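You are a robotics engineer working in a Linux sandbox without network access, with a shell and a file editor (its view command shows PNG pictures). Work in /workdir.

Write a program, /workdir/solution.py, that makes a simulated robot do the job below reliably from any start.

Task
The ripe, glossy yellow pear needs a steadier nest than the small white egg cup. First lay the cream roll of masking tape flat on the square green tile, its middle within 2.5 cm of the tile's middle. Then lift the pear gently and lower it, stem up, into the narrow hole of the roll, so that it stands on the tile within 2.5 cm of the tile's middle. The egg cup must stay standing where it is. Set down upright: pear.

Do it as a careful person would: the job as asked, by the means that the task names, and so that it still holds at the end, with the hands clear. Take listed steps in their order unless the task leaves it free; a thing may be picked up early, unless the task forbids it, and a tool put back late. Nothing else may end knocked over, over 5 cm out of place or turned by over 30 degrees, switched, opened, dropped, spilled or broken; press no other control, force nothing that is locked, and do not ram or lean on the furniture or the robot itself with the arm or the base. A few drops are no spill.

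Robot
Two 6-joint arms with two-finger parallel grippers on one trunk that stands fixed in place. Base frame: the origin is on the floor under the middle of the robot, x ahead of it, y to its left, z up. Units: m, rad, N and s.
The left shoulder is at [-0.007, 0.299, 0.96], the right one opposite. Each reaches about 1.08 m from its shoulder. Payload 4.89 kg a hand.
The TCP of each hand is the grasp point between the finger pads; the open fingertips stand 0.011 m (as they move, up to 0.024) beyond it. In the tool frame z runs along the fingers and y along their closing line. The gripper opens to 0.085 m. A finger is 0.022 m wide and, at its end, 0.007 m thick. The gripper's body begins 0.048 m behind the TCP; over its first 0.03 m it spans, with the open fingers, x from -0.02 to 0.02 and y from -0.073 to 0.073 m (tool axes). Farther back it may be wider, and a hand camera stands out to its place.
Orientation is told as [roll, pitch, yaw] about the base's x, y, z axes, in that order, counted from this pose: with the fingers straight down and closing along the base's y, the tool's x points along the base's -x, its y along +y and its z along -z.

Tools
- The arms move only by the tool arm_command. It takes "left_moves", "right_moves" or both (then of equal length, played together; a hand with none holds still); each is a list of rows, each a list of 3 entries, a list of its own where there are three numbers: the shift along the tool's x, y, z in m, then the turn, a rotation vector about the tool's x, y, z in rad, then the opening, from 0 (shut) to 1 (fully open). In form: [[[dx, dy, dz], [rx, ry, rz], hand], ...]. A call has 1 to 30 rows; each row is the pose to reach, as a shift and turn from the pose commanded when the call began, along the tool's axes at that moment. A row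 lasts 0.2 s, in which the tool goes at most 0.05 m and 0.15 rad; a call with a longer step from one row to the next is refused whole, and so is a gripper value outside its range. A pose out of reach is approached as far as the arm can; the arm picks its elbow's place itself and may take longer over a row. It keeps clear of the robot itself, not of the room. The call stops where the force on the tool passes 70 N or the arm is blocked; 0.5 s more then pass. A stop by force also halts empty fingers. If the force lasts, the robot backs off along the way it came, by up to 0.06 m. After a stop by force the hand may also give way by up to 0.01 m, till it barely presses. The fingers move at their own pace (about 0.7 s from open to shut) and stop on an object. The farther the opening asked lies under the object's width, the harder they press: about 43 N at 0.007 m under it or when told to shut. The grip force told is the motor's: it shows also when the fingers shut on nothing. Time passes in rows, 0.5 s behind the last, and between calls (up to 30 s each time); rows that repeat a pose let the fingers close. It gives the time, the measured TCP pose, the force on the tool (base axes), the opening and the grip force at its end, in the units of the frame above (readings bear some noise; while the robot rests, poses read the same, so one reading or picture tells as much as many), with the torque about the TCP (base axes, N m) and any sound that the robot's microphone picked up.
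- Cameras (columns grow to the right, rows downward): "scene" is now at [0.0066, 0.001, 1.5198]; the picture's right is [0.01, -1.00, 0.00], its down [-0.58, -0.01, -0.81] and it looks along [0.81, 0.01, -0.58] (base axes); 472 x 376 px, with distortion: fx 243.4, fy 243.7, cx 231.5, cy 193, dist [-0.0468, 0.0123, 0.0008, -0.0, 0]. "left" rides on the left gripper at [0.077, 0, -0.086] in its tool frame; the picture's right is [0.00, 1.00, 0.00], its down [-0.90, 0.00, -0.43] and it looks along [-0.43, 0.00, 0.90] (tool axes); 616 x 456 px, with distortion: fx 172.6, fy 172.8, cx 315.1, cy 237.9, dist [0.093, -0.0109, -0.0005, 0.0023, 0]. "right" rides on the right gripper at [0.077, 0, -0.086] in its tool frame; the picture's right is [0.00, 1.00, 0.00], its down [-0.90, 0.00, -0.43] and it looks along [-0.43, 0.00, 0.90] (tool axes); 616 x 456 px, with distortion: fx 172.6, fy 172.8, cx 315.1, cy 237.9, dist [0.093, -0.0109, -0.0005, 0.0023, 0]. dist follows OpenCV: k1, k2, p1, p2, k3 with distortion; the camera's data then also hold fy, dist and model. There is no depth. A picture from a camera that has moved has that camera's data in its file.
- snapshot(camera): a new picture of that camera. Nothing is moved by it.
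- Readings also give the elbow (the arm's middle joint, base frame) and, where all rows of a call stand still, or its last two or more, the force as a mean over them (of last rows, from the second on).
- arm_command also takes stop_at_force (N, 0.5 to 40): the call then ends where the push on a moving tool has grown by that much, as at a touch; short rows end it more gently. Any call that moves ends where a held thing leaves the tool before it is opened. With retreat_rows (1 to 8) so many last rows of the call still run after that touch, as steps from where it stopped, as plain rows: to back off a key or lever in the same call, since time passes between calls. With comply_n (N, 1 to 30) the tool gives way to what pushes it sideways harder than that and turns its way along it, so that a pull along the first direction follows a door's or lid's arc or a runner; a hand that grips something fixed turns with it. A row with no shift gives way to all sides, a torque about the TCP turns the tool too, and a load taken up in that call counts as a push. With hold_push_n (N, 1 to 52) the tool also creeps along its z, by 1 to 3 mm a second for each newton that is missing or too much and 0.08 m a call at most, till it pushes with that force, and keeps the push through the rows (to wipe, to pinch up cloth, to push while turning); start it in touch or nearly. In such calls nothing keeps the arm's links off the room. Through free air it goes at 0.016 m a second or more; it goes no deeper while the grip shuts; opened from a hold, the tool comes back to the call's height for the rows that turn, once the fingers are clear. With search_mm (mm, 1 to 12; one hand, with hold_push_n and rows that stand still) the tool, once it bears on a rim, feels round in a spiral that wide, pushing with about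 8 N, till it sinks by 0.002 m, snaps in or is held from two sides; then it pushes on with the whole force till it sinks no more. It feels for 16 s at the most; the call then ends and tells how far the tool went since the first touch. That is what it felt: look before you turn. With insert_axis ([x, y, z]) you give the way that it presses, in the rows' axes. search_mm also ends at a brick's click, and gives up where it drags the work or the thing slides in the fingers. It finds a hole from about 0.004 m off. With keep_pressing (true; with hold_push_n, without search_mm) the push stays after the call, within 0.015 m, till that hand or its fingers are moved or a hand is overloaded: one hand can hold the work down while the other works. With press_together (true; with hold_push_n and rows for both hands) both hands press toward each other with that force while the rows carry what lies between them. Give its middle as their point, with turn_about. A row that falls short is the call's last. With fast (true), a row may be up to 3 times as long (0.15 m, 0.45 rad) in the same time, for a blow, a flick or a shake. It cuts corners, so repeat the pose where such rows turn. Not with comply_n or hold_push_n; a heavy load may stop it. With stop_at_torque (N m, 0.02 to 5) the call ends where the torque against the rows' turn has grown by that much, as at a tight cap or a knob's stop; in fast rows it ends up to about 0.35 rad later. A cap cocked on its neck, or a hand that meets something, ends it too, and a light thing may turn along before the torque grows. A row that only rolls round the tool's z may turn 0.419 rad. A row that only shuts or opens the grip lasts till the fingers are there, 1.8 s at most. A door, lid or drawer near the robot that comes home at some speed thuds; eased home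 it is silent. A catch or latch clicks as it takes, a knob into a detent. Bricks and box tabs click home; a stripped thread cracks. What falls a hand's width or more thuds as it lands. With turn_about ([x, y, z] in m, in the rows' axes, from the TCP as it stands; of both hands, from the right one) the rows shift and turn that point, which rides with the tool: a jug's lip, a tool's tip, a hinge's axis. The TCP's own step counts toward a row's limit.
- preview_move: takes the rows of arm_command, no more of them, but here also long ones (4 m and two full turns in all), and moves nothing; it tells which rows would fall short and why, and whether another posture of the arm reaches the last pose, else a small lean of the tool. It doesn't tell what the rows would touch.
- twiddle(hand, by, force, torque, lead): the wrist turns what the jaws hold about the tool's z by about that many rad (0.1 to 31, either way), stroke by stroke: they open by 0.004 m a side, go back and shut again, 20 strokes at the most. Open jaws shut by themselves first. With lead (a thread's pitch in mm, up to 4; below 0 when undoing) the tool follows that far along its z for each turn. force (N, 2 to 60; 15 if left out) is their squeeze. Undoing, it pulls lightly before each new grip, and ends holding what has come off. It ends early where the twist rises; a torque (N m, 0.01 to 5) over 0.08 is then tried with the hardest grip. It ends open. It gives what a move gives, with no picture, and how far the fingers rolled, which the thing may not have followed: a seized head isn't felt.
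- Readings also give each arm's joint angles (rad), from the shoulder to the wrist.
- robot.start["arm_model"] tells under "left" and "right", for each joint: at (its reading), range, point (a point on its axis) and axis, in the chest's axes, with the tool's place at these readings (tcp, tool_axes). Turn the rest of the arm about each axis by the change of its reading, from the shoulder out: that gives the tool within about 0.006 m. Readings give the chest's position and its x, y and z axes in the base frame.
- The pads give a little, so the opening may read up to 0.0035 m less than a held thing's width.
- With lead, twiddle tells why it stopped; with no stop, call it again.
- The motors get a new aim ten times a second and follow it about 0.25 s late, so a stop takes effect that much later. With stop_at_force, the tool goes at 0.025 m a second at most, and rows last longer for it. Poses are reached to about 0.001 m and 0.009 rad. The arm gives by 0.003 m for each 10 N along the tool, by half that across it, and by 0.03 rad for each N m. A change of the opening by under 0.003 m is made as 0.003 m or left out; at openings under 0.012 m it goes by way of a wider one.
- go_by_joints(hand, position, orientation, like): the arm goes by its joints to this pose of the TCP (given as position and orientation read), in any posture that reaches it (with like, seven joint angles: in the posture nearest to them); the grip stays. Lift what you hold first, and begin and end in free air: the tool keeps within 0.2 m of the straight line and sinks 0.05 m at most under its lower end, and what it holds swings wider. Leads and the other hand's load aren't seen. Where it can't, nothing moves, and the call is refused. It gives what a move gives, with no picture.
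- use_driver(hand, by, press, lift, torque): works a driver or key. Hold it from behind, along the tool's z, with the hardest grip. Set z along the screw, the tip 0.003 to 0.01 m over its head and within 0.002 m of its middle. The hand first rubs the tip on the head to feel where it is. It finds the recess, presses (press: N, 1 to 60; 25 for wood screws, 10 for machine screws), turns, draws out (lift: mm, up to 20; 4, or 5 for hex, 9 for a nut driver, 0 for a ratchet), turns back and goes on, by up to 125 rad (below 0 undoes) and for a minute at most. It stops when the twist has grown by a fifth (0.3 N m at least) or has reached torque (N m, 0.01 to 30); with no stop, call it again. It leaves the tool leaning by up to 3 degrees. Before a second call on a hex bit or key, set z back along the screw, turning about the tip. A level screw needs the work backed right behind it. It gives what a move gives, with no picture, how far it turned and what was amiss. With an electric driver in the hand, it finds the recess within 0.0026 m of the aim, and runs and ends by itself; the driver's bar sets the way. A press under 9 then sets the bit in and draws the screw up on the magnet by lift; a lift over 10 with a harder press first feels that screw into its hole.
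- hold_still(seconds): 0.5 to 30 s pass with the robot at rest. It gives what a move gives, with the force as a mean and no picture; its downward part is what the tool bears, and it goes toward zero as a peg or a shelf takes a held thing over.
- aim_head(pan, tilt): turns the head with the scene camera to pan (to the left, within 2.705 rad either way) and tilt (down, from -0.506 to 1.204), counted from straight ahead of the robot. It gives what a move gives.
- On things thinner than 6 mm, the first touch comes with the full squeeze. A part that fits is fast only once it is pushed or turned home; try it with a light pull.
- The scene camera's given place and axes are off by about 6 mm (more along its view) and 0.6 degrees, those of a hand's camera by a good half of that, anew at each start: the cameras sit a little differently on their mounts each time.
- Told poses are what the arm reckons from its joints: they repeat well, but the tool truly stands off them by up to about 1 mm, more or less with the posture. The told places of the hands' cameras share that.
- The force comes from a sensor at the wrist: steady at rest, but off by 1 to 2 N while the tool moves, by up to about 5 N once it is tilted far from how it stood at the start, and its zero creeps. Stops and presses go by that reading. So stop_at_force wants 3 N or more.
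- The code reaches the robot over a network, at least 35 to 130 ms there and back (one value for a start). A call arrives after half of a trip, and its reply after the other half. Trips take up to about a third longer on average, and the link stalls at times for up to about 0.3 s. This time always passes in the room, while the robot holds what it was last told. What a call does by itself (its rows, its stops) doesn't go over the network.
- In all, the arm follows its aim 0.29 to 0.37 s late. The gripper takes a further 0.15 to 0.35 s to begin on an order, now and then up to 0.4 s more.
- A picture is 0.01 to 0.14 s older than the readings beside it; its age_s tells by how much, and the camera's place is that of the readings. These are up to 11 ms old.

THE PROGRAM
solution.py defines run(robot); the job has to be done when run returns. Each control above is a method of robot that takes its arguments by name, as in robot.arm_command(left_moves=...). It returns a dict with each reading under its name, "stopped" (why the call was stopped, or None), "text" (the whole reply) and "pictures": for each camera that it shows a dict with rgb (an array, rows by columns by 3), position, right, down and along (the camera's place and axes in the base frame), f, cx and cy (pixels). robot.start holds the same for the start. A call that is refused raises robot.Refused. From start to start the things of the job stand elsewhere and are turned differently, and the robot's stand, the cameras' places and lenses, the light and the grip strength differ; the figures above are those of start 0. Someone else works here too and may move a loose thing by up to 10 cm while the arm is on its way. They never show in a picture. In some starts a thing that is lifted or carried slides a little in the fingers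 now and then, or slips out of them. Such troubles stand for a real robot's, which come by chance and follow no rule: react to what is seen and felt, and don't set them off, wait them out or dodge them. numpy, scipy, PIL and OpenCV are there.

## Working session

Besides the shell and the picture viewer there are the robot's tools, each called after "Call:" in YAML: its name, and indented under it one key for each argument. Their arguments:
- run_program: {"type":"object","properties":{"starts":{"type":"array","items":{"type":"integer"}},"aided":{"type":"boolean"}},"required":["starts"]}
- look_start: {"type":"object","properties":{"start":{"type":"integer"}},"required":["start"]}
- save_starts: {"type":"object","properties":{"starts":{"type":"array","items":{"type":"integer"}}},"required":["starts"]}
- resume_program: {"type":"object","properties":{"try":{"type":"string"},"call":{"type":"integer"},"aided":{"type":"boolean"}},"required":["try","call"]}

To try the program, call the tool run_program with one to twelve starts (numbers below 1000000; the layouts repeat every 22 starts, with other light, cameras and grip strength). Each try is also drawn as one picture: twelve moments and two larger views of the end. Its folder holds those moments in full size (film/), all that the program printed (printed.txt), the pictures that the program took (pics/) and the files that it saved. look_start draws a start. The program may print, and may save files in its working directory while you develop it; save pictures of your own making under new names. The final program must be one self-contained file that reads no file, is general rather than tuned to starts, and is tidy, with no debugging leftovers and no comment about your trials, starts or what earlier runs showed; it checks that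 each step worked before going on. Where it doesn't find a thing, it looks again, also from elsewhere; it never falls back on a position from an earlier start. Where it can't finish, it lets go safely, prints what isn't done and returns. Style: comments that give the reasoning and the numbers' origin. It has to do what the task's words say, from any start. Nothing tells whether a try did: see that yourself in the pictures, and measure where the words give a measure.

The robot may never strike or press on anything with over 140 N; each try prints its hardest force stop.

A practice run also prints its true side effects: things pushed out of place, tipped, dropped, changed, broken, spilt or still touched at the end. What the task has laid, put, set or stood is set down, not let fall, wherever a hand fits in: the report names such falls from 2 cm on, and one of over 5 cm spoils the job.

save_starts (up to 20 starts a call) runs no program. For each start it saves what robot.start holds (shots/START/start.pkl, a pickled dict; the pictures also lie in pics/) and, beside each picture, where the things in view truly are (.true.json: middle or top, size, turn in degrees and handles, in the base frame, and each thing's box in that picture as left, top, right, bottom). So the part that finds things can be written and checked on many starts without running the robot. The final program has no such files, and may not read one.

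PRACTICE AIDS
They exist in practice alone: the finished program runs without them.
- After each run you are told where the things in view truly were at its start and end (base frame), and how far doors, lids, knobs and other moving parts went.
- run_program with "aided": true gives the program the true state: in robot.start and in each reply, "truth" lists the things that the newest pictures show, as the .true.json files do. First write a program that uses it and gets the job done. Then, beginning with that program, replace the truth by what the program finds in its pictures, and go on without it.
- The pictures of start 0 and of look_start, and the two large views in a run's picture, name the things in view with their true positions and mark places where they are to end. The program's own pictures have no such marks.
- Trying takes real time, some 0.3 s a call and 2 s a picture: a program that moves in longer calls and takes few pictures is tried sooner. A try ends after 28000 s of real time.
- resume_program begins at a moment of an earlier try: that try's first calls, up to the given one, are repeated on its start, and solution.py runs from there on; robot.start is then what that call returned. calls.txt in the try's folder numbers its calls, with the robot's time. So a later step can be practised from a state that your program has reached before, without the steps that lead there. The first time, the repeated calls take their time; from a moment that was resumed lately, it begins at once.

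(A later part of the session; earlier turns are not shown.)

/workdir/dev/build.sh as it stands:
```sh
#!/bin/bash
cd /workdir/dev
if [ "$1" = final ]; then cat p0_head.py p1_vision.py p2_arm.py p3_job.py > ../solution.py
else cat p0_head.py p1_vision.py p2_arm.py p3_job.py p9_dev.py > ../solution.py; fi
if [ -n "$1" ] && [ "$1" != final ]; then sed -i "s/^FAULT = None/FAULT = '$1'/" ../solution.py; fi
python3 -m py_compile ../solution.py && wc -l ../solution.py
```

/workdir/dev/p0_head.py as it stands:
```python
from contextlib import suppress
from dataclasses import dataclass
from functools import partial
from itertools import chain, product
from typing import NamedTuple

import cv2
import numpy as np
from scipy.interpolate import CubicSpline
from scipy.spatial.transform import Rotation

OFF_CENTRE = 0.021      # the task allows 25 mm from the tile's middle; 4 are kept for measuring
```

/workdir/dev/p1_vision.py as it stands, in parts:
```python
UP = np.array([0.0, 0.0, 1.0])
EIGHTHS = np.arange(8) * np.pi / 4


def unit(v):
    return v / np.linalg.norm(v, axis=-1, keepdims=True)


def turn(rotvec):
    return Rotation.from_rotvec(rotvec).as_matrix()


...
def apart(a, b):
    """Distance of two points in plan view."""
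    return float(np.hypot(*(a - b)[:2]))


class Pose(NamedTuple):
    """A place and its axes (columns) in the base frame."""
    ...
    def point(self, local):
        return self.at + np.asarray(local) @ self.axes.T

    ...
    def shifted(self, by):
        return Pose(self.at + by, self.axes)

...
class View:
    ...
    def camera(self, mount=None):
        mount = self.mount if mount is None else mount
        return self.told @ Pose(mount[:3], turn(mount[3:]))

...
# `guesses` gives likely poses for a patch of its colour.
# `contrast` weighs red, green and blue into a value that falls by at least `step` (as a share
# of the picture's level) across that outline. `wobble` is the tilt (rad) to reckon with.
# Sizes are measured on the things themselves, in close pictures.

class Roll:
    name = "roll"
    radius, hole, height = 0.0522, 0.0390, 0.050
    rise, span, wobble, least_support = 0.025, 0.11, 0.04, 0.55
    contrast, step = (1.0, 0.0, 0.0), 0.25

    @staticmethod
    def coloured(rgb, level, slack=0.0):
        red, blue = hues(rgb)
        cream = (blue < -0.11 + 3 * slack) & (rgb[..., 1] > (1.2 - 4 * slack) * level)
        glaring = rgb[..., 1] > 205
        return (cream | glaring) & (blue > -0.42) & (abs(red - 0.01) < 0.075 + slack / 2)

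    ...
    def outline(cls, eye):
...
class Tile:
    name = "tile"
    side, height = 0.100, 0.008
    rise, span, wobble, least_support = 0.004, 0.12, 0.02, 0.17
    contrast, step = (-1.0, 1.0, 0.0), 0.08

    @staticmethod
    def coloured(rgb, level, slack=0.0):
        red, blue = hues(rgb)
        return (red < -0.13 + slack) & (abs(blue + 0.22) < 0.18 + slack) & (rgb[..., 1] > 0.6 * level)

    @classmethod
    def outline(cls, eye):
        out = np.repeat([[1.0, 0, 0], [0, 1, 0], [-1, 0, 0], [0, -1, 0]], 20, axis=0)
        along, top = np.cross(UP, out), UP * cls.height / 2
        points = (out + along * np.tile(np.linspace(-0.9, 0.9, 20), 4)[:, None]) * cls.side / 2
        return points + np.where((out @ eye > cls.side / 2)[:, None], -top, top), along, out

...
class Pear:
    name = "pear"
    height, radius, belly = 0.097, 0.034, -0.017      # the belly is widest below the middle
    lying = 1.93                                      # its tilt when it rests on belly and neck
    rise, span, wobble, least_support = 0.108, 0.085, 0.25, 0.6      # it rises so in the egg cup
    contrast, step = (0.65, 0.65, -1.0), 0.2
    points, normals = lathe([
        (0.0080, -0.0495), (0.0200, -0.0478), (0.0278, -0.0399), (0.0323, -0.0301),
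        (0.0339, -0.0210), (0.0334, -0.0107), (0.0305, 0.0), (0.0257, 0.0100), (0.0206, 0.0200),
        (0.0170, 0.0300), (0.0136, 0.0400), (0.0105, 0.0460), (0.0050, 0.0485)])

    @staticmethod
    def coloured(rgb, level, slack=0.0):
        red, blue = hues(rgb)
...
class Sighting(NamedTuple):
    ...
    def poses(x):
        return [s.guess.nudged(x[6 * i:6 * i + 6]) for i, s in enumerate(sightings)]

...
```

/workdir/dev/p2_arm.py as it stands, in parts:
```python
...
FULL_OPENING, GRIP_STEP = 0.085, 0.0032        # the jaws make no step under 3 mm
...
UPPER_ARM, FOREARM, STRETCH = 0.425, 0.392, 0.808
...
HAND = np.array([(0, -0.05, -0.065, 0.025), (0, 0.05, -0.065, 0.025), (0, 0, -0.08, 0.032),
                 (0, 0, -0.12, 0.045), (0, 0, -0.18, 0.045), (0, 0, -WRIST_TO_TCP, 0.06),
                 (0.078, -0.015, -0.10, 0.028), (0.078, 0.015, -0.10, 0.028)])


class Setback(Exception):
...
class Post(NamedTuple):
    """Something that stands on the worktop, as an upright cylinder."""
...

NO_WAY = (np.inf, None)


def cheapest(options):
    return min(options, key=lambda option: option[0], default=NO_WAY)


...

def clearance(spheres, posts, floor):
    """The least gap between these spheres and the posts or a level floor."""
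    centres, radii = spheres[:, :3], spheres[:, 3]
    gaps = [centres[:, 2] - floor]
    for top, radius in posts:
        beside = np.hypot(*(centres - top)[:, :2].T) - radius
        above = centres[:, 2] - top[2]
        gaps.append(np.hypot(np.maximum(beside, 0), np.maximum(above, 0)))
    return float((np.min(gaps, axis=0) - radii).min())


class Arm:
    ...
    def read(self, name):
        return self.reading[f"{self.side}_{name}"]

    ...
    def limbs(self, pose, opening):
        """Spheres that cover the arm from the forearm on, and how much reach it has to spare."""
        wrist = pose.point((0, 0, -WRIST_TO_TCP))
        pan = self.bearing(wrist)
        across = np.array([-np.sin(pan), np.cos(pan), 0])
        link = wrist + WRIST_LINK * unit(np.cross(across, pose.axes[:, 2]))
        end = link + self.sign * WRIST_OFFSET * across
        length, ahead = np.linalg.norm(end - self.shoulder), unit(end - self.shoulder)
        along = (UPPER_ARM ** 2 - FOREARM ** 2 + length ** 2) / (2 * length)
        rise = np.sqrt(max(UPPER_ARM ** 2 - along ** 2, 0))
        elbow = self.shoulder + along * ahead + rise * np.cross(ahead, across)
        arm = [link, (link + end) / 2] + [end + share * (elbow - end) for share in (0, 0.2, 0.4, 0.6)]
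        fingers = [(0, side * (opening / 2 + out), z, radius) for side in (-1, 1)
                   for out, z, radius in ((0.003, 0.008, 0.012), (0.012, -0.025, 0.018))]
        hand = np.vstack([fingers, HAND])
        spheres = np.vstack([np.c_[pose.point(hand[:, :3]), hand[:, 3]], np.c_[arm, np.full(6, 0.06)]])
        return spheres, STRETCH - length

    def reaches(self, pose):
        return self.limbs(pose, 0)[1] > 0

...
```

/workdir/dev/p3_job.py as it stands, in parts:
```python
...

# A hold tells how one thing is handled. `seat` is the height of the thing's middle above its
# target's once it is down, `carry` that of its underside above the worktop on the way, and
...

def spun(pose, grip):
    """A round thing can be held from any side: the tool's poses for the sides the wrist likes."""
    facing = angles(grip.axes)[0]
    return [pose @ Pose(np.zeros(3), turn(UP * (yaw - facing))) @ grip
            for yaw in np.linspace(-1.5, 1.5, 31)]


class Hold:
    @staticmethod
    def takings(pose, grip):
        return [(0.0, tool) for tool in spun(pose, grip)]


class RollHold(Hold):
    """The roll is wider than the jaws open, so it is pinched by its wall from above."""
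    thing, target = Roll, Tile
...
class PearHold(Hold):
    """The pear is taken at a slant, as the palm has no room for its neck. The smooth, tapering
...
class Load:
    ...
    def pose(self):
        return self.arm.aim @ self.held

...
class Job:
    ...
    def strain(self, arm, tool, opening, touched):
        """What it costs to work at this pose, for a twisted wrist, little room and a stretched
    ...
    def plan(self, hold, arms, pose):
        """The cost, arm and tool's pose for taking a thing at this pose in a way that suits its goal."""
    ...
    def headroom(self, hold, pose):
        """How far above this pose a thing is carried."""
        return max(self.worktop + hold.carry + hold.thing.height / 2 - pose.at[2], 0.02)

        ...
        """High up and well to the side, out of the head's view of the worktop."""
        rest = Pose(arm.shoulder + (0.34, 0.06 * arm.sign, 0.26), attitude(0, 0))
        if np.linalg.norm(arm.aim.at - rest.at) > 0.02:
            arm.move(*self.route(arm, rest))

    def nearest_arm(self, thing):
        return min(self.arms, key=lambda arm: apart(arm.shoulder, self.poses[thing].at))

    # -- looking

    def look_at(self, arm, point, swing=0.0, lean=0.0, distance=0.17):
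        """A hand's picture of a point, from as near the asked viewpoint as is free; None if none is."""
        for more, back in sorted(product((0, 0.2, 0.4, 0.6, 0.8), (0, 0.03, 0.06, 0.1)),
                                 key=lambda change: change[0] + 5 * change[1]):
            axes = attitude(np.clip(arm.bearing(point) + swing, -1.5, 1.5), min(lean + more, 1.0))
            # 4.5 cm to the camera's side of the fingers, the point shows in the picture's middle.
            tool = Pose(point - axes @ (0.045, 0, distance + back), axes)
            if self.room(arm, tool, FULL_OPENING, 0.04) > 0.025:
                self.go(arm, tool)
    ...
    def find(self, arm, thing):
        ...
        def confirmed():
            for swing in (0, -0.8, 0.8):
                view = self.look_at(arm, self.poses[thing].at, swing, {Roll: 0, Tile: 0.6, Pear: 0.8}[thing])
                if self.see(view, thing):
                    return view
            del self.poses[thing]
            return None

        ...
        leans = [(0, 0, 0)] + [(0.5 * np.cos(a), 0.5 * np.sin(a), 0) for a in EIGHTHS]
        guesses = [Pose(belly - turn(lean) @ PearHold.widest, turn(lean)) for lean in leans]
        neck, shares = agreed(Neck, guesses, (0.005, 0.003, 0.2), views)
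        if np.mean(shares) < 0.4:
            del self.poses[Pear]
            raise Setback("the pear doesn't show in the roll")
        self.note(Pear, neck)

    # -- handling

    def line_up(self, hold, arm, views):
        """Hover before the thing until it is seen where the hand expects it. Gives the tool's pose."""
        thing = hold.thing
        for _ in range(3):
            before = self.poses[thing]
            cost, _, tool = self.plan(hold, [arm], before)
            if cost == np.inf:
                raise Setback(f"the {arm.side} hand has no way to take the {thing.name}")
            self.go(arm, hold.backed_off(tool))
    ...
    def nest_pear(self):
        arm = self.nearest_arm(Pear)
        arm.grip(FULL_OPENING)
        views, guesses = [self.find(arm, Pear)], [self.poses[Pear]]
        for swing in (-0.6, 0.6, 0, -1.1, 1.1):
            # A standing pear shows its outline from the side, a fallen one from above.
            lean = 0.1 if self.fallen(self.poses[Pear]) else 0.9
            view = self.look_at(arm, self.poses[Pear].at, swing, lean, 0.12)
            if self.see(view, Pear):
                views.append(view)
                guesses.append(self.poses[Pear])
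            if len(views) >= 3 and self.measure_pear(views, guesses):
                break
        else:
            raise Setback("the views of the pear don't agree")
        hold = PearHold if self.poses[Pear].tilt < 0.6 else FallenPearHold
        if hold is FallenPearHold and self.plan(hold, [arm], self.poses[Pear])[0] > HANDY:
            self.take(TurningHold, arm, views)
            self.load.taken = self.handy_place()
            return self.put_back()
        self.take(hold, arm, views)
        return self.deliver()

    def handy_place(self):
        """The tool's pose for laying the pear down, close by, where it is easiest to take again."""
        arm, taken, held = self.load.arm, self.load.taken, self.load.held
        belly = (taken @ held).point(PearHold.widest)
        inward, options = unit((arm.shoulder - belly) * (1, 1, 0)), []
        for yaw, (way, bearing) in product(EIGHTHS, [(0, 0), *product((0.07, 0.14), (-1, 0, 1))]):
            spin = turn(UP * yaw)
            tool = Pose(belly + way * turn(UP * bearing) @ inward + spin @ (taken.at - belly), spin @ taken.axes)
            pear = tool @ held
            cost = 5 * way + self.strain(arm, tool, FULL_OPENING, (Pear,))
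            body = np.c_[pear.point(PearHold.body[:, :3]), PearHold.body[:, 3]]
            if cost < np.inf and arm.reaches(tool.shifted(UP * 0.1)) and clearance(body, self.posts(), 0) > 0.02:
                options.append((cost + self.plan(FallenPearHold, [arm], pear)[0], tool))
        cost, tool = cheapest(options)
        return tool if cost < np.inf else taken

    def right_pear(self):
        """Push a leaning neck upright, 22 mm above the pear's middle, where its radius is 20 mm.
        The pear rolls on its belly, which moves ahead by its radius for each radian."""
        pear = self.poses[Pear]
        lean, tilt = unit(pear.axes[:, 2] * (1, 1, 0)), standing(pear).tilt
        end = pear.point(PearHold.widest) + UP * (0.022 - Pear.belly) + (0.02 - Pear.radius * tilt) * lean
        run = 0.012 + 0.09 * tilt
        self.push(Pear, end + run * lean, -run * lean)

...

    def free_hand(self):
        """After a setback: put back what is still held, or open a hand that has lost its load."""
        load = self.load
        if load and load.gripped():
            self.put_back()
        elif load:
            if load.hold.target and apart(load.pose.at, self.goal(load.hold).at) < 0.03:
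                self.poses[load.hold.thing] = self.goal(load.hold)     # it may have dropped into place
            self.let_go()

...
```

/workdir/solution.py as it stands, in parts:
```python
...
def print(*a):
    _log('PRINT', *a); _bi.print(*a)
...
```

View /workdir/runs/033_start74/film.png

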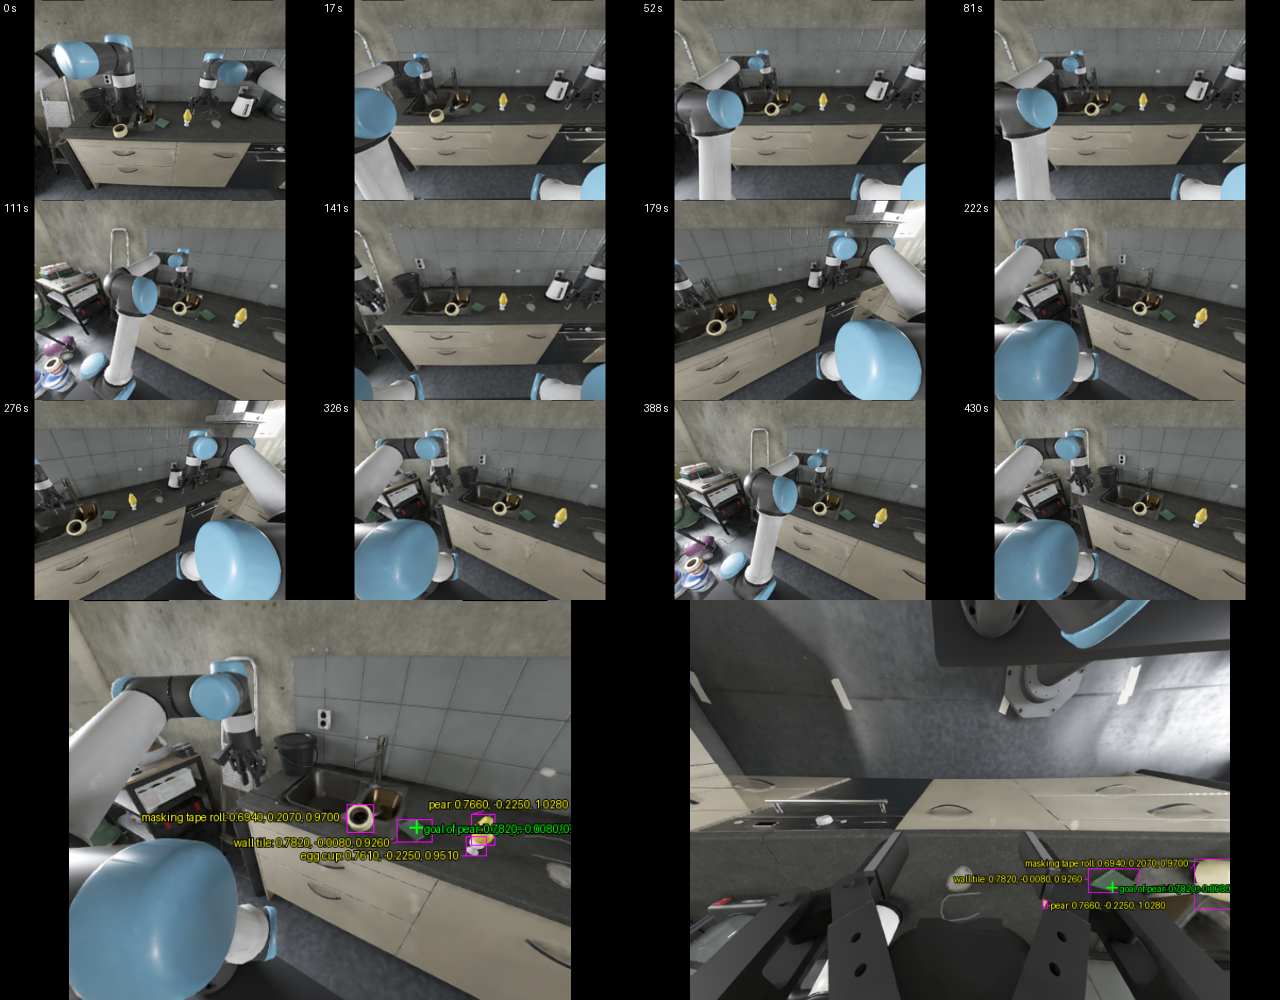

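```bash
cd /workdir/runs; grep -n "FAULT" -B8 -A12 033_start74/log.txt | cut -c1-170
```

```text
23-12 t20 L move<take<lay_roll n1 [0.642, 0.368, 1.032] [0.01, -0.02, 0.1] F [-0.1, -0.1, 0.2] w 0.0451 0.0 
24-13 t24 L feel<take<lay_roll n17 [0.642, 0.368, 0.967] [0.01, -0.02, 0.1] F [-0.3, 0.1, 0.0] w 0.0451 0.0 
25-14 snap05 left look<take<lay_roll
26-      fit Roll [0.646, 0.324, 0.95] [0.78] err [-0.1, -1.3, 2.8] tilt 1:2
27-15 t26 L grip<squeeze<take<lay_roll n1 [0.642, 0.368, 0.967] [0.01, -0.02, 0.1] F [-0.9, 0.1, 0.4] w 0.0143 25.5 
28-16 t27 L move<take<lay_roll n4 [0.642, 0.368, 0.971] [0.01, -0.02, 0.1] F [0.0, 0.1, -2.0] w 0.0143 25.5 
29-17 t30 L move<take<lay_roll n9 [0.641, 0.368, 1.031] [0.01, -0.02, 0.1] F [0.1, 0.0, -1.9] w 0.0143 25.6 
30-18 t32 L move<bad_deliver<lay_roll n8 [0.694, 0.237, 1.031] [0.01, -0.02, 0.1] F [-0.1, 0.0, -1.5] w 0.0143 25.7 
31:FAULT drop
32-19 t34 L grip<bad_deliver<lay_roll n1 [0.694, 0.237, 1.031] [0.01, -0.02, 0.1] F [-0.5, 0.0, -0.4] w 0.0807 0.1 
33-20 t35 L grip<bad_deliver<lay_roll n1 [0.694, 0.237, 1.031] [0.01, -0.02, 0.1] F [-0.4, 0.1, -0.6] w 0.0 18.8 
34-PRINT Setback: fault.
35-21 t37 L grip<release<let_go<free_hand n1 [0.694, 0.237, 1.031] [0.01, -0.02, 0.1] F [-0.5, -0.1, -0.4] w 0.04 0.1 
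36-22 t39 L let_go<free_hand n7 [0.694, 0.237, 1.096] [0.01, -0.02, 0.1] F [-0.3, -0.3, -0.5] w 0.04 0.1 
37-23 t42 L move<park<wide_views<survey n14 [0.4, 0.48, 1.221] [0.0, -0.0, 0.0] F [0.0, -0.1, -0.1] w 0.04 0.0 
38-24 aim_head {'pan': 0, 'tilt': 0.62}
39-25 snap06 scene wide_views<survey<next_step
40-      truth masking tape roll [0.694, 0.207, 0.97] 35
41-      detect Roll ([0.72, 0.227, 0.946], 0.75) err [26.0, 20.4, -24.4] tilt 0:35
42-26 t48 L move<go<look_at<confirmed n20 [0.725, 0.012, 1.093] [0.0, -0.6, -0.38] F [-0.8, 0.4, 0.4] w 0.04 0.1 
43-27 snap07 left look<look_at<confirmed<find
```

```bash
cd /workdir/runs; ls 033_start73 | grep -v snap; for d in 033_start73 032_start66 031_start54 027_start48 027_start53 028_start58 - 033_start71 033_start72 033_start75 032_start67 032_start68 032_start69 032_start70 031_start59 031_start62 031_start65; do if [ $d = - ]; then echo "--- not named"; continue; fi; echo -n "$d: "; grep "feel<set_down\|grip<release<let_go<set_down" $d/log.txt | awk '/feel<set_down/{o=""} {match($0,/\[[^]]*\]/); p=substr($0,RSTART,RLENGTH); split(p,a,","); match($0,/ w [0-9.]* [0-9.-]*/); w=substr($0,RSTART+3,RLENGTH-3); match($0,/F \[[^]]*\]/); f=substr($0,RSTART,RLENGTH); split(f,b,","); o=o " | " (($0~/feel/)?a[3]:"") " " w " Fz" b[3] (($0~/left the tool/)?" L":"")} END{print o}'; done
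```

```text
calls.txt
film
film.png
log.txt
pics
printed.txt
solution.py
033_start73:  |  0.999] 0.06 19.7 Fz -2.4] |  0.0597 0.1 Fz -0.1] |  0.0789 0.0 Fz -1.0]
032_start66:  |  1.001] 0.0611 19.5 Fz -1.2] |  0.0619 13.4 Fz -1.2] |  0.0629 7.1 Fz -1.1] |  0.0624 0.0 Fz 0.9] |  0.0796 0.0 Fz -0.1]
031_start54:  |  0.998] 0.0607 18.5 Fz 0.5] |  0.0611 13.9 Fz 0.3] |  0.0625 6.9 Fz 2.2] |  0.0636 0.1 Fz 1.9] |  0.0795 0.0 Fz 2.0]
027_start48:  |  0.998] 0.0628 19.5 Fz -1.5] |  0.0636 13.3 Fz -1.4] |  0.0628 0.0 Fz 0.6] |  0.0788 0.1 Fz -0.3]
027_start53:  |  1.0] 0.0603 21.5 Fz -2.1] |  0.0595 0.0 Fz -1.1] |  0.0796 0.1 Fz -1.2]
028_start58:  |  0.999] 0.0612 15.4 Fz 0.0] |  0.0626 9.3 Fz 1.0] |  0.0629 0.3 Fz 1.5] |  0.0796 0.0 Fz 0.5]
--- not named
033_start71:  |  0.999] 0.0612 14.2 Fz 1.4] |  0.0592 0.0 Fz 2.9] L |  0.0788 0.0 Fz 2.2]
033_start72:  |  1.001] 0.0612 19.9 Fz -0.5] |  0.0604 0.3 Fz 1.2] |  0.0792 0.0 Fz 0.8]
033_start75:  |  1.0] 0.0608 22.4 Fz -0.5] |  0.0601 0.0 Fz 1.4] |  0.0792 0.1 Fz 1.0]
032_start67:  |  0.999] 0.0626 18.9 Fz -1.6] |  0.0637 12.5 Fz -1.5] |  0.0634 0.6 Fz 0.9] |  0.0792 0.0 Fz -0.1]
032_start68:  |  0.999] 0.0616 15.8 Fz -0.4] |  0.0628 8.0 Fz -0.5] |  0.0628 0.4 Fz 1.6] |  0.0796 0.1 Fz 0.8]
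032_start69:  |  1.0] 0.0612 17.6 Fz -1.1] |  0.0624 9.0 Fz 0.7] |  0.0629 0.0 Fz 0.4] |  0.0788 0.0 Fz 0.7]
032_start70:  |  0.999] 0.0588 16.4 Fz -1.2] |  0.0595 10.6 Fz -1.4] |  0.0595 0.0 Fz 0.5] |  0.0796 0.1 Fz 0.5]
031_start59:  |  1.001] 0.0611 16.1 Fz -1.6] |  0.0619 8.3 Fz -0.8] |  0.0629 0.8 Fz 0.4] |  0.0796 0.1 Fz -1.5]
031_start62:  |  0.998] 0.0613 17.8 Fz -2.2] |  0.0624 9.4 Fz -0.2] |  0.0632 0.1 Fz -0.3] |  0.0791 0.0 Fz -0.6]
031_start65:  |  1.001] 0.0611 17.5 Fz 1.3] |  0.0619 9.0 Fz 2.1] |  0.0628 0.1 Fz 2.1] |  0.0788 0.1 Fz 1.4]
```

```bash
cd /workdir/runs; for d in 012_* 016_* 017_*; do grep "feel<.*nest_pear\|feel<set_down" $d/log.txt | grep " R " | grep -v "<take" | tail -1 | sed "s/^[0-9]* t[0-9]* R [a-z_<]* /$d /" | cut -c1-125; done | awk '{$2="";$3="";$4="";print}' | head -40; grep -n "def set_down" -A26 ../dev/p3_job_v1.py | head -50
```

```text
012_start1    0.998] [-0.05, -0.55, 0.22] F [0.6, 0.0, -1.5] w 0.0616 15.4 stopped in row 10 (right hand): t
012_start10    0.998] [0.04, -0.57, 0.18] F [0.6, 0.7, -2.8] w 0.0608 14.8 stopped in row 11 (right hand): t
012_start11    1.034] [-0.04, -0.44, 0.12] F [-0.5, -1.8, 1.1] w 0.0626 5.4 stopped in row 21 (right hand): th
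012_start12    1.0] [-0.01, -0.62, 0.19] F [1.0, 0.6, -0.3] w 0.0608 15.2 stopped in row 9 (right hand): the
012_start3    1.0] [0.06, -0.63, 0.31] F [-0.4, -0.6, -0.7] w 0.0612 18.8 stopped in row 10 (right hand): th
012_start4    0.998] [0.05, -0.64, 0.18] F [-1.1, -0.6, -0.4] w 0.06 10.8 stopped in row 13 (right hand): th
012_start5    1.025] [0.16, -0.6, -0.09] F [1.2, 0.5, 0.9] w 0.0537 0.1
012_start6    1.0] [0.04, -0.6, 0.27] F [0.2, 1.5, -0.1] w 0.0597 11.1 stopped in row 9 (right hand): the fo
012_start7    0.998] [-0.04, -0.62, 0.43] F [-0.8, 0.9, -0.7] w 0.0601 20.1 stopped in row 12 (right hand): t
012_start8    1.001] [0.01, -0.45, 0.4] F [0.9, -1.6, -0.9] w 0.0613 15.9 stopped in row 11 (right hand): th
012_start9    0.998] [-0.02, -0.56, 0.21] F [-1.3, 0.4, 0.3] w 0.0607 18.5 stopped in row 10 (right hand): t
016_start1    0.998] [-0.0, -0.75, 0.2] F [1.0, 0.2, -0.3] w 0.0619 19.1 stopped in row 7 (right hand): the
016_start11    0.998] [0.0, -0.74, 0.2] F [0.2, -3.0, -0.1] w 0.0619 23.4 stopped in row 6 (right hand): the
016_start13    0.991] [0.0, -0.75, 0.2] F [0.1, -0.5, -3.1] w 0.0589 20.2 stopped in row 10 (right hand): th
016_start14    0.994] [-0.0, -0.75, -0.19] F [-0.6, -0.9, -4.9] w 0.0605 14.4 stopped in row 10 (right hand):
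016_start15    0.998] [-0.0, -0.75, 0.1] F [-0.4, 0.5, -3.4] w 0.0603 16.0 stopped in row 6 (right hand): th
016_start16    0.998] [0.0, -0.75, 0.2] F [-0.8, -0.7, -3.3] w 0.062 20.2 stopped in row 7 (right hand): the
016_start17    0.998] [0.0, -0.75, 0.3] F [1.9, 0.2, -3.3] w 0.0616 15.6 stopped in row 6 (right hand): the
016_start18    0.994] [-0.0, -0.75, 0.3] F [1.3, -1.7, -1.0] w 0.0599 16.2 stopped in row 9 (right hand): the
016_start19    0.998] [0.0, -0.75, 0.3] F [-2.5, -0.7, -0.2] w 0.0605 20.5 stopped in row 6 (right hand): th
016_start20    0.998] [0.01, -0.75, 0.29] F [-1.6, 0.1, 0.2] w 0.0624 17.1 stopped in row 7 (right hand): th
016_start21    1.001] [0.01, -0.75, 0.29] F [0.3, 0.1, -0.8] w 0.0624 16.8 stopped in row 6 (right hand): th
016_start27    0.998] [-0.0, -0.75, 0.2] F [-3.1, 0.5, 1.0] w 0.0612 22.9 stopped in row 6 (right hand): the
017_start100    0.998] [0.0, -0.75, 0.19] F [-2.9, 0.9, -4.3] w 0.062 22.5 stopped in row 7 (right hand): th
017_start101    0.999] [-0.0, -0.75, 0.2] F [-2.3, 2.2, -2.2] w 0.0608 17.5 stopped in row 6 (right hand): t
017_start102    0.999] [0.0, -0.75, -0.1] F [1.0, 1.4, -1.6] w 0.0605 17.4 stopped in row 5 (right hand): th
017_start103    0.998] [0.0, -0.75, 0.1] F [-0.1, 2.4, -0.7] w 0.0609 15.4 stopped in row 7 (right hand): th
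017_start104    0.996] [-0.0, -0.75, 0.2] F [1.4, 1.6, -1.9] w 0.0612 19.4 stopped in row 8 (right hand): th
017_start105    0.998] [-0.0, -0.75, 0.3] F [0.2, -2.9, -1.6] w 0.0605 22.4 stopped in row 6 (right hand): t
017_start106    0.994] [-0.0, -0.75, 0.3] F [1.6, -0.6, -3.0] w 0.0605 13.5 stopped in row 9 (right hand): t
017_start107    0.998] [0.0, -0.75, 0.3] F [-1.5, 1.8, -0.8] w 0.0616 22.6 stopped in row 6 (right hand): the
017_start108    0.993] [0.0, -0.75, 0.3] F [0.4, 1.3, -0.4] w 0.0584 13.9 stopped in row 9 (right hand): the
017_start109    1.0] [0.02, -0.75, 0.29] F [0.5, -0.4, -0.2] w 0.062 22.4 stopped in row 6 (right hand): the
017_start110    0.998] [0.0, -0.75, 0.1] F [0.2, 1.4, -0.2] w 0.0612 25.2 stopped in row 7 (right hand): the
017_start111    0.965] [-0.01, -0.0, 0.2] F [-0.2, 0.6, -0.4] w 0.014 40.7 stopped in row 26 (right hand): t
364:    def set_down(self, goal):
365-        """Lower the load until it, or a fingertip, touches; then open and draw back."""
366-        arm, hold = self.load.arm, self.load.hold
367-        # It is the widest part that has to meet the hole, or to be centred on the tile.
368-        widest = (0, 0, hold.body[0, 2])
369-        shift = goal.point(widest) - self.load.pose.point(widest)
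370-        tool = arm.aim.shifted(shift)
371-        arm.move(arm.aim.shifted(shift * (1, 1, 0)), pace=0.01)
372-        if not (arm.feel(tool.shifted(UP * 0.028), hold.press, 0.003)
373-                or arm.feel(tool.shifted(UP * -0.015), hold.press, 0.0015)):
374-            raise Setback(f"the {hold.thing.name} found nothing to stand on")
375-        self.check_grip()
376-        self.poses[hold.thing], self.load = goal, None
377-        hold.release(arm)
378-        arm.move(hold.backed_off(arm.aim), pace=0.015)
379-
380-    # -- steps
381-
382-    def check(self):
383-        """Whether the roll is laid and whether the pear stands in it, by fresh pictures.
384-        The pear has 4 mm of play in the hole, so the roll is held to 15 of the 25 mm allowed."""
385-        if apart(self.poses[Roll].at, self.poses[Tile].at) > 0.05:
386-            return False, False
387-        views = self.measure_nest(self.nearest_arm(Pear))
388-        roll = self.poses[Roll]
389-        if apart(roll.at, self.poses[Tile].at) > 0.015 or roll.tilt > 0.08:
390-            return False, False
```

```bash
cd /workdir/dev; sed -n 98,135p p3_job.py; echo ...; sed -n 160,262p p3_job.py; awk 'length>105{print FILENAME": "FNR": "length}' p0_head.py p1_vision.py p2_arm.py p3_job.py; python3 -m pyflakes --version; python3 -m flake8 --version
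```

```text
        arm.grip(0.079)


class FallenPearHold(PearHold):
    """A pear that lies on the worktop is taken from its stem's side, and stands up as the hand
    swings forward. The belly is round, so the hand may be a little askew."""

    @classmethod
    def takings(cls, pose, grip):
        heading = np.arctan2(pose.axes[1, 2], pose.axes[0, 2])
        for askew in (0, -0.25, 0.25, -0.5, 0.5):
            axes = turn(UP * (heading + askew)) @ turn([0, pose.tilt, 0])
            yield 6 * askew ** 2, Pose(pose.point(cls.widest) - axes @ cls.widest, axes) @ grip


class TurningHold(FallenPearHold):
    """Where that side isn't free, the pear is first taken from any other and laid down anew."""
    target = None

    @classmethod
    def grips(cls):
        return [(abs(lean), Pose(cls.widest, attitude(0, Pear.lying + lean) @ turn(UP * flip)))
                for lean in np.linspace(-0.8, 0.8, 9) for flip in (0, np.pi)]


@dataclass
class Load:
    """A thing in a hand: its pose in the tool's frame, and the tool's pose when it was taken."""
    arm: Arm
    hold: type
    held: Pose
    taken: Pose

    @property
    def pose(self):
        return self.arm.aim @ self.held

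    def gripped(self):
...
    return Pose(pear.at, turn(lean * max(1 - 0.07 / max(pear.tilt, 1e-6), 0)))


# ---------------------------------------------------------------- the job

HANDY = 2.0      # what a plan costs with the wrist twisted to its end and a finger 1 cm from a thing


class Job:
    def __init__(self, robot):
        self.robot = robot
        self.arms = [Arm(robot, "left"), Arm(robot, "right")]
        self.poses = {}                               # each thing's pose as last seen
        self.worktop, self.worktop_doubt = 0.9, 0.04  # a usual worktop, until it is measured
        self.cup, self.pear_taken = None, False
        self.load = None

    # -- planning

    def posts(self, *ignored):
        posts = [] if self.cup is None else [Post(self.cup, 0.027)]
        if Roll in self.poses and Roll not in ignored:
            posts.append(Post(self.poses[Roll].at + UP * Roll.height / 2, Roll.radius))
        if Pear in self.poses and Pear not in ignored:
            # Its stem ends 0.065 m from its middle. Only its neck stands out of the roll.
            pear, radius = self.poses[Pear], 0.02 if self.pear_in_roll else Pear.radius + 0.005
            posts.append(Post(pear.at + UP * 0.065, max(radius, 0.065 * np.sin(pear.tilt))))
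        return posts

    def room(self, arm, tool, opening, floor):
        """The gap that the arm and its load would keep from everything; -1 if out of reach."""
        spheres, spare = arm.limbs(tool, opening)
        if self.load and self.load.arm is arm:
            body = self.load.hold.body
            spheres = np.vstack([spheres, np.c_[(tool @ self.load.held).point(body[:, :3]), body[:, 3]]])
        return clearance(spheres, self.posts(), self.worktop + floor) if spare > 0 else -1.0

    def strain(self, arm, tool, opening, touched):
        """What it costs to work at this pose, for a twisted wrist, little room and a stretched
        arm. The fingers are meant to come close to the `touched` things and to the worktop."""
        spheres, spare = arm.limbs(tool, opening)
        spare = min(spare, arm.limbs(tool.shifted(UP * 0.04), opening)[1])
        gap = min(clearance(spheres[:4], self.posts(*touched), self.worktop - 0.02),
                  clearance(spheres[4:], self.posts(touched[0]), self.worktop))
        pan = arm.bearing(tool.at)
        twist = angles(tool.axes)[0] - pan
        # With the fingers pointing along the elbow's axis, the wrist would be in its dead point.
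        sideways = tool.axes[:, 2] @ turn(UP * pan)[:, 1]
        if spare <= 0 or gap < 0.004 or abs(twist) > WRIST_TWIST or abs(sideways) > 0.7:
            return np.inf
        return 0.1 * twist ** 2 + 40 * max(0.025 - gap, 0) + 10 * max(0.02 - spare, 0)

    def goal(self, hold):
        return Pose(self.poses[hold.target].at + UP * hold.seat, np.eye(3))

    def placing(self, arm, hold, grip):
        """The cost and the tool's pose of the easiest way to hold the thing at its goal."""
        return cheapest((self.strain(arm, tool, hold.opening, (hold.thing, hold.target)), tool)
                        for tool in spun(self.goal(hold), grip))

    def takings(self, arm, hold, pose, grip):
        """The costs and the tool's poses for this grip, where the arm can also come and lift."""
        rise = UP * self.headroom(hold, pose)
        for cost, tool in hold.takings(pose, grip):
            if arm.reaches(tool.shifted(rise)) and arm.reaches(hold.backed_off(tool).shifted(rise)):
                yield cost + self.strain(arm, tool, hold.opening, (hold.thing,)), tool

    def plan(self, hold, arms, pose):
        """The cost, arm and tool's pose for taking a thing at this pose in a way that suits its goal."""
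        best = (np.inf, None, None)
        for arm, (cost, grip) in product(arms, hold.grips()):
            more, tool = cheapest(self.takings(arm, hold, pose, grip)) if cost < best[0] else NO_WAY
            if hold.target and cost + more < best[0]:
                more += self.placing(arm, hold, grip)[0]
            best = cheapest([best, (cost + more, arm, tool)])
        return best

    def headroom(self, hold, pose):
        """How far above this pose a thing is carried."""
        return max(self.worktop + hold.carry + hold.thing.height / 2 - pose.at[2], 0.02)

    def route(self, arm, end):
        """Waypoints to `end`: straight if that is clear, else over the top. Unknown low things
        are passed with 6 cm between them and the worktop, or as much as the two ends keep."""
        def room(pose):
            return self.room(arm, pose, arm.opening, 0.048)

        def raised(pose, height, pull):
            # A stretched arm can only rise if it draws in as well.
            inward = unit((arm.shoulder - pose.at) * (1, 1, 0))
            return pose.shifted((UP + pull * inward) * (height - pose.at[2]))

        start = arm.aim
        needed = min(0.012, room(start), room(end)) - 0.003
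        for height, pull in product(min(start.at[2], end.at[2]) + np.r_[0, 0.02:0.3:0.03], (0, 0.8, 2)):
            via = [raised(pose, height, pull) for pose in (start, end) if pose.at[2] < height]
            stops = [start, *via, end]
            if all(room(pose) >= needed for a, b in zip(stops, stops[1:])
                   for pose in between(a, b, 0.02, eased=False)):
                return stops[1:]
        raise Setback(f"the {arm.side} arm has no clear way")

    def go(self, arm, end):
p3_job.py: 351: 109
p3_job.py: 590: 113
p3_job.py: 594: 113
p3_job.py: 604: 106
python3.13: No module named pyflakes
python3.13: No module named flake8
```

```bash
cd /workdir/dev; python3 - <<'E'
s=open('p3_job.py').read()
def rep(a,b):
    global s
    assert s.count(a)==1, (s.count(a),a)
    s=s.replace(a,b)
a=s.index("# A hold tells how"); b=s.index("def spun(")
s=s[:a]+s[b:]
rep('''class Hold:
    @staticmethod''','''class Hold:
    """How one thing is handled. `seat` is the height of the thing's middle above its target's once
    it is down, `carry` that of its underside above the worktop on the way, `widths` what the jaws
    may read with it between them, and `press` the force (N) that counts as a touch. `body` covers
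    it with spheres. `grips` gives (cost, tool in the thing's frame), and `takings` gives
    (cost, tool in the base frame) for one of them."""

    @staticmethod''')
rep('''# ---------------------------------------------------------------- the job

HANDY = 2.0      # what a plan costs with the wrist twisted to its end and a finger 1 cm from a thing


class Job:
    def __init__''','''# ---------------------------------------------------------------- planning

class Planner:
    """Knows where things are, and chooses grips and ways among them."""

    def __init__''')
rep('''        self.load = None

    # -- planning

''','''        self.load = None

    @property
    def pear_in_roll(self):
        return (self.pear_taken and Pear in self.poses and Roll in self.poses
                and apart(self.poses[Pear].at, self.poses[Roll].at) < 0.045)

''')
rep('''    @property
    def pear_in_roll(self):
        return (self.pear_taken and Pear in self.poses and Roll in self.poses
                and apart(self.poses[Pear].at, self.poses[Roll].at) < 0.045)

    def free_hand''','''    def free_hand''')
rep('''    def posts(self, *ignored):
        posts = [] if self.cup is None else [Post(self.cup, 0.027)]
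''','''    def posts(self, *ignored):
        """What the arms have to keep clear of. The egg cup is 0.05 m across."""
        posts = [] if self.cup is None else [Post(self.cup, 0.027)]
''')
rep('''        if self.load and self.load.arm is arm:
            body = self.load.hold.body
            spheres = np.vstack([spheres, np.c_[(tool @ self.load.held).point(body[:, :3]), body[:, 3]]])
''','''        if self.load and self.load.arm is arm:
            spheres = np.vstack([spheres, placed(self.load.hold.body, tool @ self.load.held)])
''')
rep('''        """What it costs to work at this pose, for a twisted wrist, little room and a stretched
        arm. The fingers are meant to come close to the `touched` things and to the worktop."""
''','''        """What it costs to work at this pose: about 1 each for a wrist twisted to its end and for
        a brush with something, less for a stretched arm. The fingers (the first four spheres) are
        meant to come close to the `touched` things and to the worktop."""
''')
rep('''    # -- looking

''','''
# ---------------------------------------------------------------- looking

class Observer(Planner):
    """Finds and measures things: from afar with the head, from close by with a hand's camera."""

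''')
rep('''    # -- handling

''','''
# ---------------------------------------------------------------- handling

class Handler(Observer):
    """Takes, carries, sets down and pushes things, and checks each of these as it goes."""

''')
rep('''    # -- steps

''','''
# ---------------------------------------------------------------- the job

class Job(Handler):
    """Goes round in a loop: look how far the job has come, then do the step that is due."""

''')
rep('''                view = self.look_at(arm, self.poses[thing].at, swing, {Roll: 0, Tile: 0.6, Pear: 0.8}[thing])
''','''                view = self.look_at(arm, self.poses[thing].at, swing, thing.view_lean)
''')
a=s.index("    def handy_place(self)"); b=s.index("    def right_pear")
s=s[:a]+'''    def handy_place(self):
        """The tool's pose for laying the pear down, close by, where it is easiest to take again."""
        arm, taken, held = self.load.arm, self.load.taken, self.load.held
        belly = (taken @ held).point(PearHold.widest)
        inward = unit((arm.shoulder - belly) * (1, 1, 0))
        shifts = [way * turn(UP * bearing) @ inward for way in (0.07, 0.14) for bearing in (-1, 0, 1)]
        options = []
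        for yaw, shift in product(EIGHTHS, [np.zeros(3), *shifts]):
            tool = Pose(belly + shift, turn(UP * yaw)) @ taken.shifted(-belly)
            pear = tool @ held
            cost = 5 * np.linalg.norm(shift) + self.strain(arm, tool, FULL_OPENING, (Pear,))
            if (cost < np.inf and arm.reaches(tool.shifted(UP * self.headroom(PearHold, pear)))
                    and clearance(placed(PearHold.body, pear), self.posts(), 0) > 0.02):
                options.append((cost + self.plan(FallenPearHold, [arm], pear)[0], tool))
        cost, tool = cheapest(options)
        return tool if cost < np.inf else taken

'''+s[b:]
rep('''        if hold is FallenPearHold and self.plan(hold, [arm], self.poses[Pear])[0] > HANDY:
''','''        # A cost over 2 is more than a fully twisted wrist and a tight spot together.
        if hold is FallenPearHold and self.plan(hold, [arm], self.poses[Pear])[0] > 2:
''')
rep('''        end = pear.point(PearHold.widest) + UP * (0.022 - Pear.belly) + (0.02 - Pear.radius * tilt) * lean
        run = 0.012 + 0.09 * tilt
''','''        belly = pear.point(PearHold.widest) - Pear.radius * tilt * lean
        end = belly + UP * (0.022 - Pear.belly) + 0.02 * lean
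        run = 0.012 + 0.09 * tilt       # from clear of the neck, which swings and rolls that far
''')
open('p3_job.py','w').write(s)

s=open('p2_arm.py').read()
rep('''def clearance(spheres''','''def placed(spheres, pose):
    """Spheres that are given about a pose, in the base frame."""
    return np.c_[pose.point(spheres[:, :3]), spheres[:, 3]]


def clearance(spheres''')
rep('''        hand = np.vstack([fingers, HAND])
        spheres = np.vstack([np.c_[pose.point(hand[:, :3]), hand[:, 3]], np.c_[arm, np.full(6, 0.06)]])
        return spheres, STRETCH - length
''','''        hand = placed(np.vstack([fingers, HAND]), pose)
        return np.vstack([hand, np.c_[arm, np.full(6, 0.06)]]), STRETCH - length
''')
rep('''NO_WAY = (np.inf, None)


def cheapest(options):
''','''def cheapest(options):
    """Options are tuples that begin with their cost."""
''')
rep('''(0.078, 0.015, -0.10, 0.028)])
''','''(0.078, 0.015, -0.10, 0.028)])
NO_WAY = (np.inf, None)
''')
open('p2_arm.py','w').write(s)

s=open('p1_vision.py').read()
rep('''UP = np.array([0.0, 0.0, 1.0])
EIGHTHS = np.arange(8) * np.pi / 4
''','')
rep('''# `contrast` weighs red, green and blue into a value that falls by at least `step` (as a share
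# of the picture's level) across that outline. `wobble` is the tilt (rad) to reckon with.
# Sizes are measured on the things themselves, in close pictures.
''','''# `contrast` weighs red, green and blue into a value that falls by at least `step` (as a share
# of the picture's level) across that outline. `rise` is the height of its middle above the
# worktop, `span` its size in plan or side view, and `wobble` the tilt (rad) to reckon with.
# `least_support` is the share of its outline that shows even when it is partly hidden, and
# `view_lean` the hand's lean that shows it best.
# Sizes and hues are measured on the things themselves, in close pictures.
''')
rep("    rise, span, wobble, least_support = 0.025, 0.11, 0.04, 0.55\n","    rise, span, wobble = 0.025, 0.11, 0.04\n    least_support, view_lean = 0.55, 0.0\n")
rep("    rise, span, wobble, least_support = 0.004, 0.12, 0.02, 0.17\n","    rise, span, wobble = 0.004, 0.12, 0.02\n    least_support, view_lean = 0.17, 0.6\n")
rep("    rise, span, wobble, least_support = 0.108, 0.085, 0.25, 0.6      # it rises so in the egg cup\n","    rise, span, wobble = 0.108, 0.085, 0.25           # it stands that high in the egg cup\n    least_support, view_lean = 0.6, 0.8\n")
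open('p1_vision.py','w').write(s)

open('p0_head.py','w').write('''"""Lay a roll of masking tape on a green tile, then stand the pear from the egg cup in the roll.

There is no depth, so each thing is found by its colour and then located by fitting a model of
its shape to its outline, in several views where millimetres count. The job is a loop that looks
first and then does whichever step is due. So a thing that was moved, or has slipped out of the
hand, only costs another round. Units: m, rad and N, in the robot's base frame.
"""

from contextlib import suppress
from dataclasses import dataclass
from functools import partial
from itertools import chain, product
from typing import NamedTuple

import cv2
import numpy as np
from scipy.interpolate import CubicSpline
from scipy.spatial.transform import Rotation

OFF_CENTRE = 0.021      # the task allows 25 mm from the tile's middle; 4 are kept for measuring
UP = np.array([0.0, 0.0, 1.0])
EIGHTHS = np.arange(8) * np.pi / 4
''')
E
./build.sh final; awk 'length>105{print FILENAME": "FNR": "length}' ../solution.py; sed -n 15,30p ../solution.py; python3 t32.py | tail -1
python3 - <<'E'
import ast,re
src=open('/workdir/solution.py').read(); t=ast.parse(src)
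names=[n.name for n in ast.walk(t) if isinstance(n,(ast.FunctionDef,ast.ClassDef))]+[a.asname or a.name for n in ast.walk(t) if isinstance(n,(ast.Import,ast.ImportFrom)) for a in n.names]+[x.id for n in t.body if isinstance(n,ast.Assign) for x in ast.walk(n.targets[0]) if isinstance(x,ast.Name)]
print('unused',[n for n in set(names) if len(re.findall(r'\b'+n+r'\b',src))<2])
E
./build.sh
```

```text
1287 ../solution.py
import cv2
import numpy as np
from scipy.interpolate import CubicSpline
from scipy.spatial.transform import Rotation

OFF_CENTRE = 0.021      # the task allows 25 mm from the tile's middle; 4 are kept for measuring
UP = np.array([0.0, 0.0, 1.0])
EIGHTHS = np.arange(8) * np.pi / 4


def unit(v):
    return v / np.linalg.norm(v, axis=-1, keepdims=True)


def turn(rotvec):
    return Rotation.from_rotvec(rotvec).as_matrix()
unused ['__matmul__']
1395 ../solution.pyTraceback (most recent call last):
  File "/workdir/dev/t32.py", line 32, in <module>
    if j.plan(FallenPearHold,[arm],pear)[0]>HANDY:
                                            ^^^^^
NameError: name 'HANDY' is not defined. Did you mean: 'HAND'?
```

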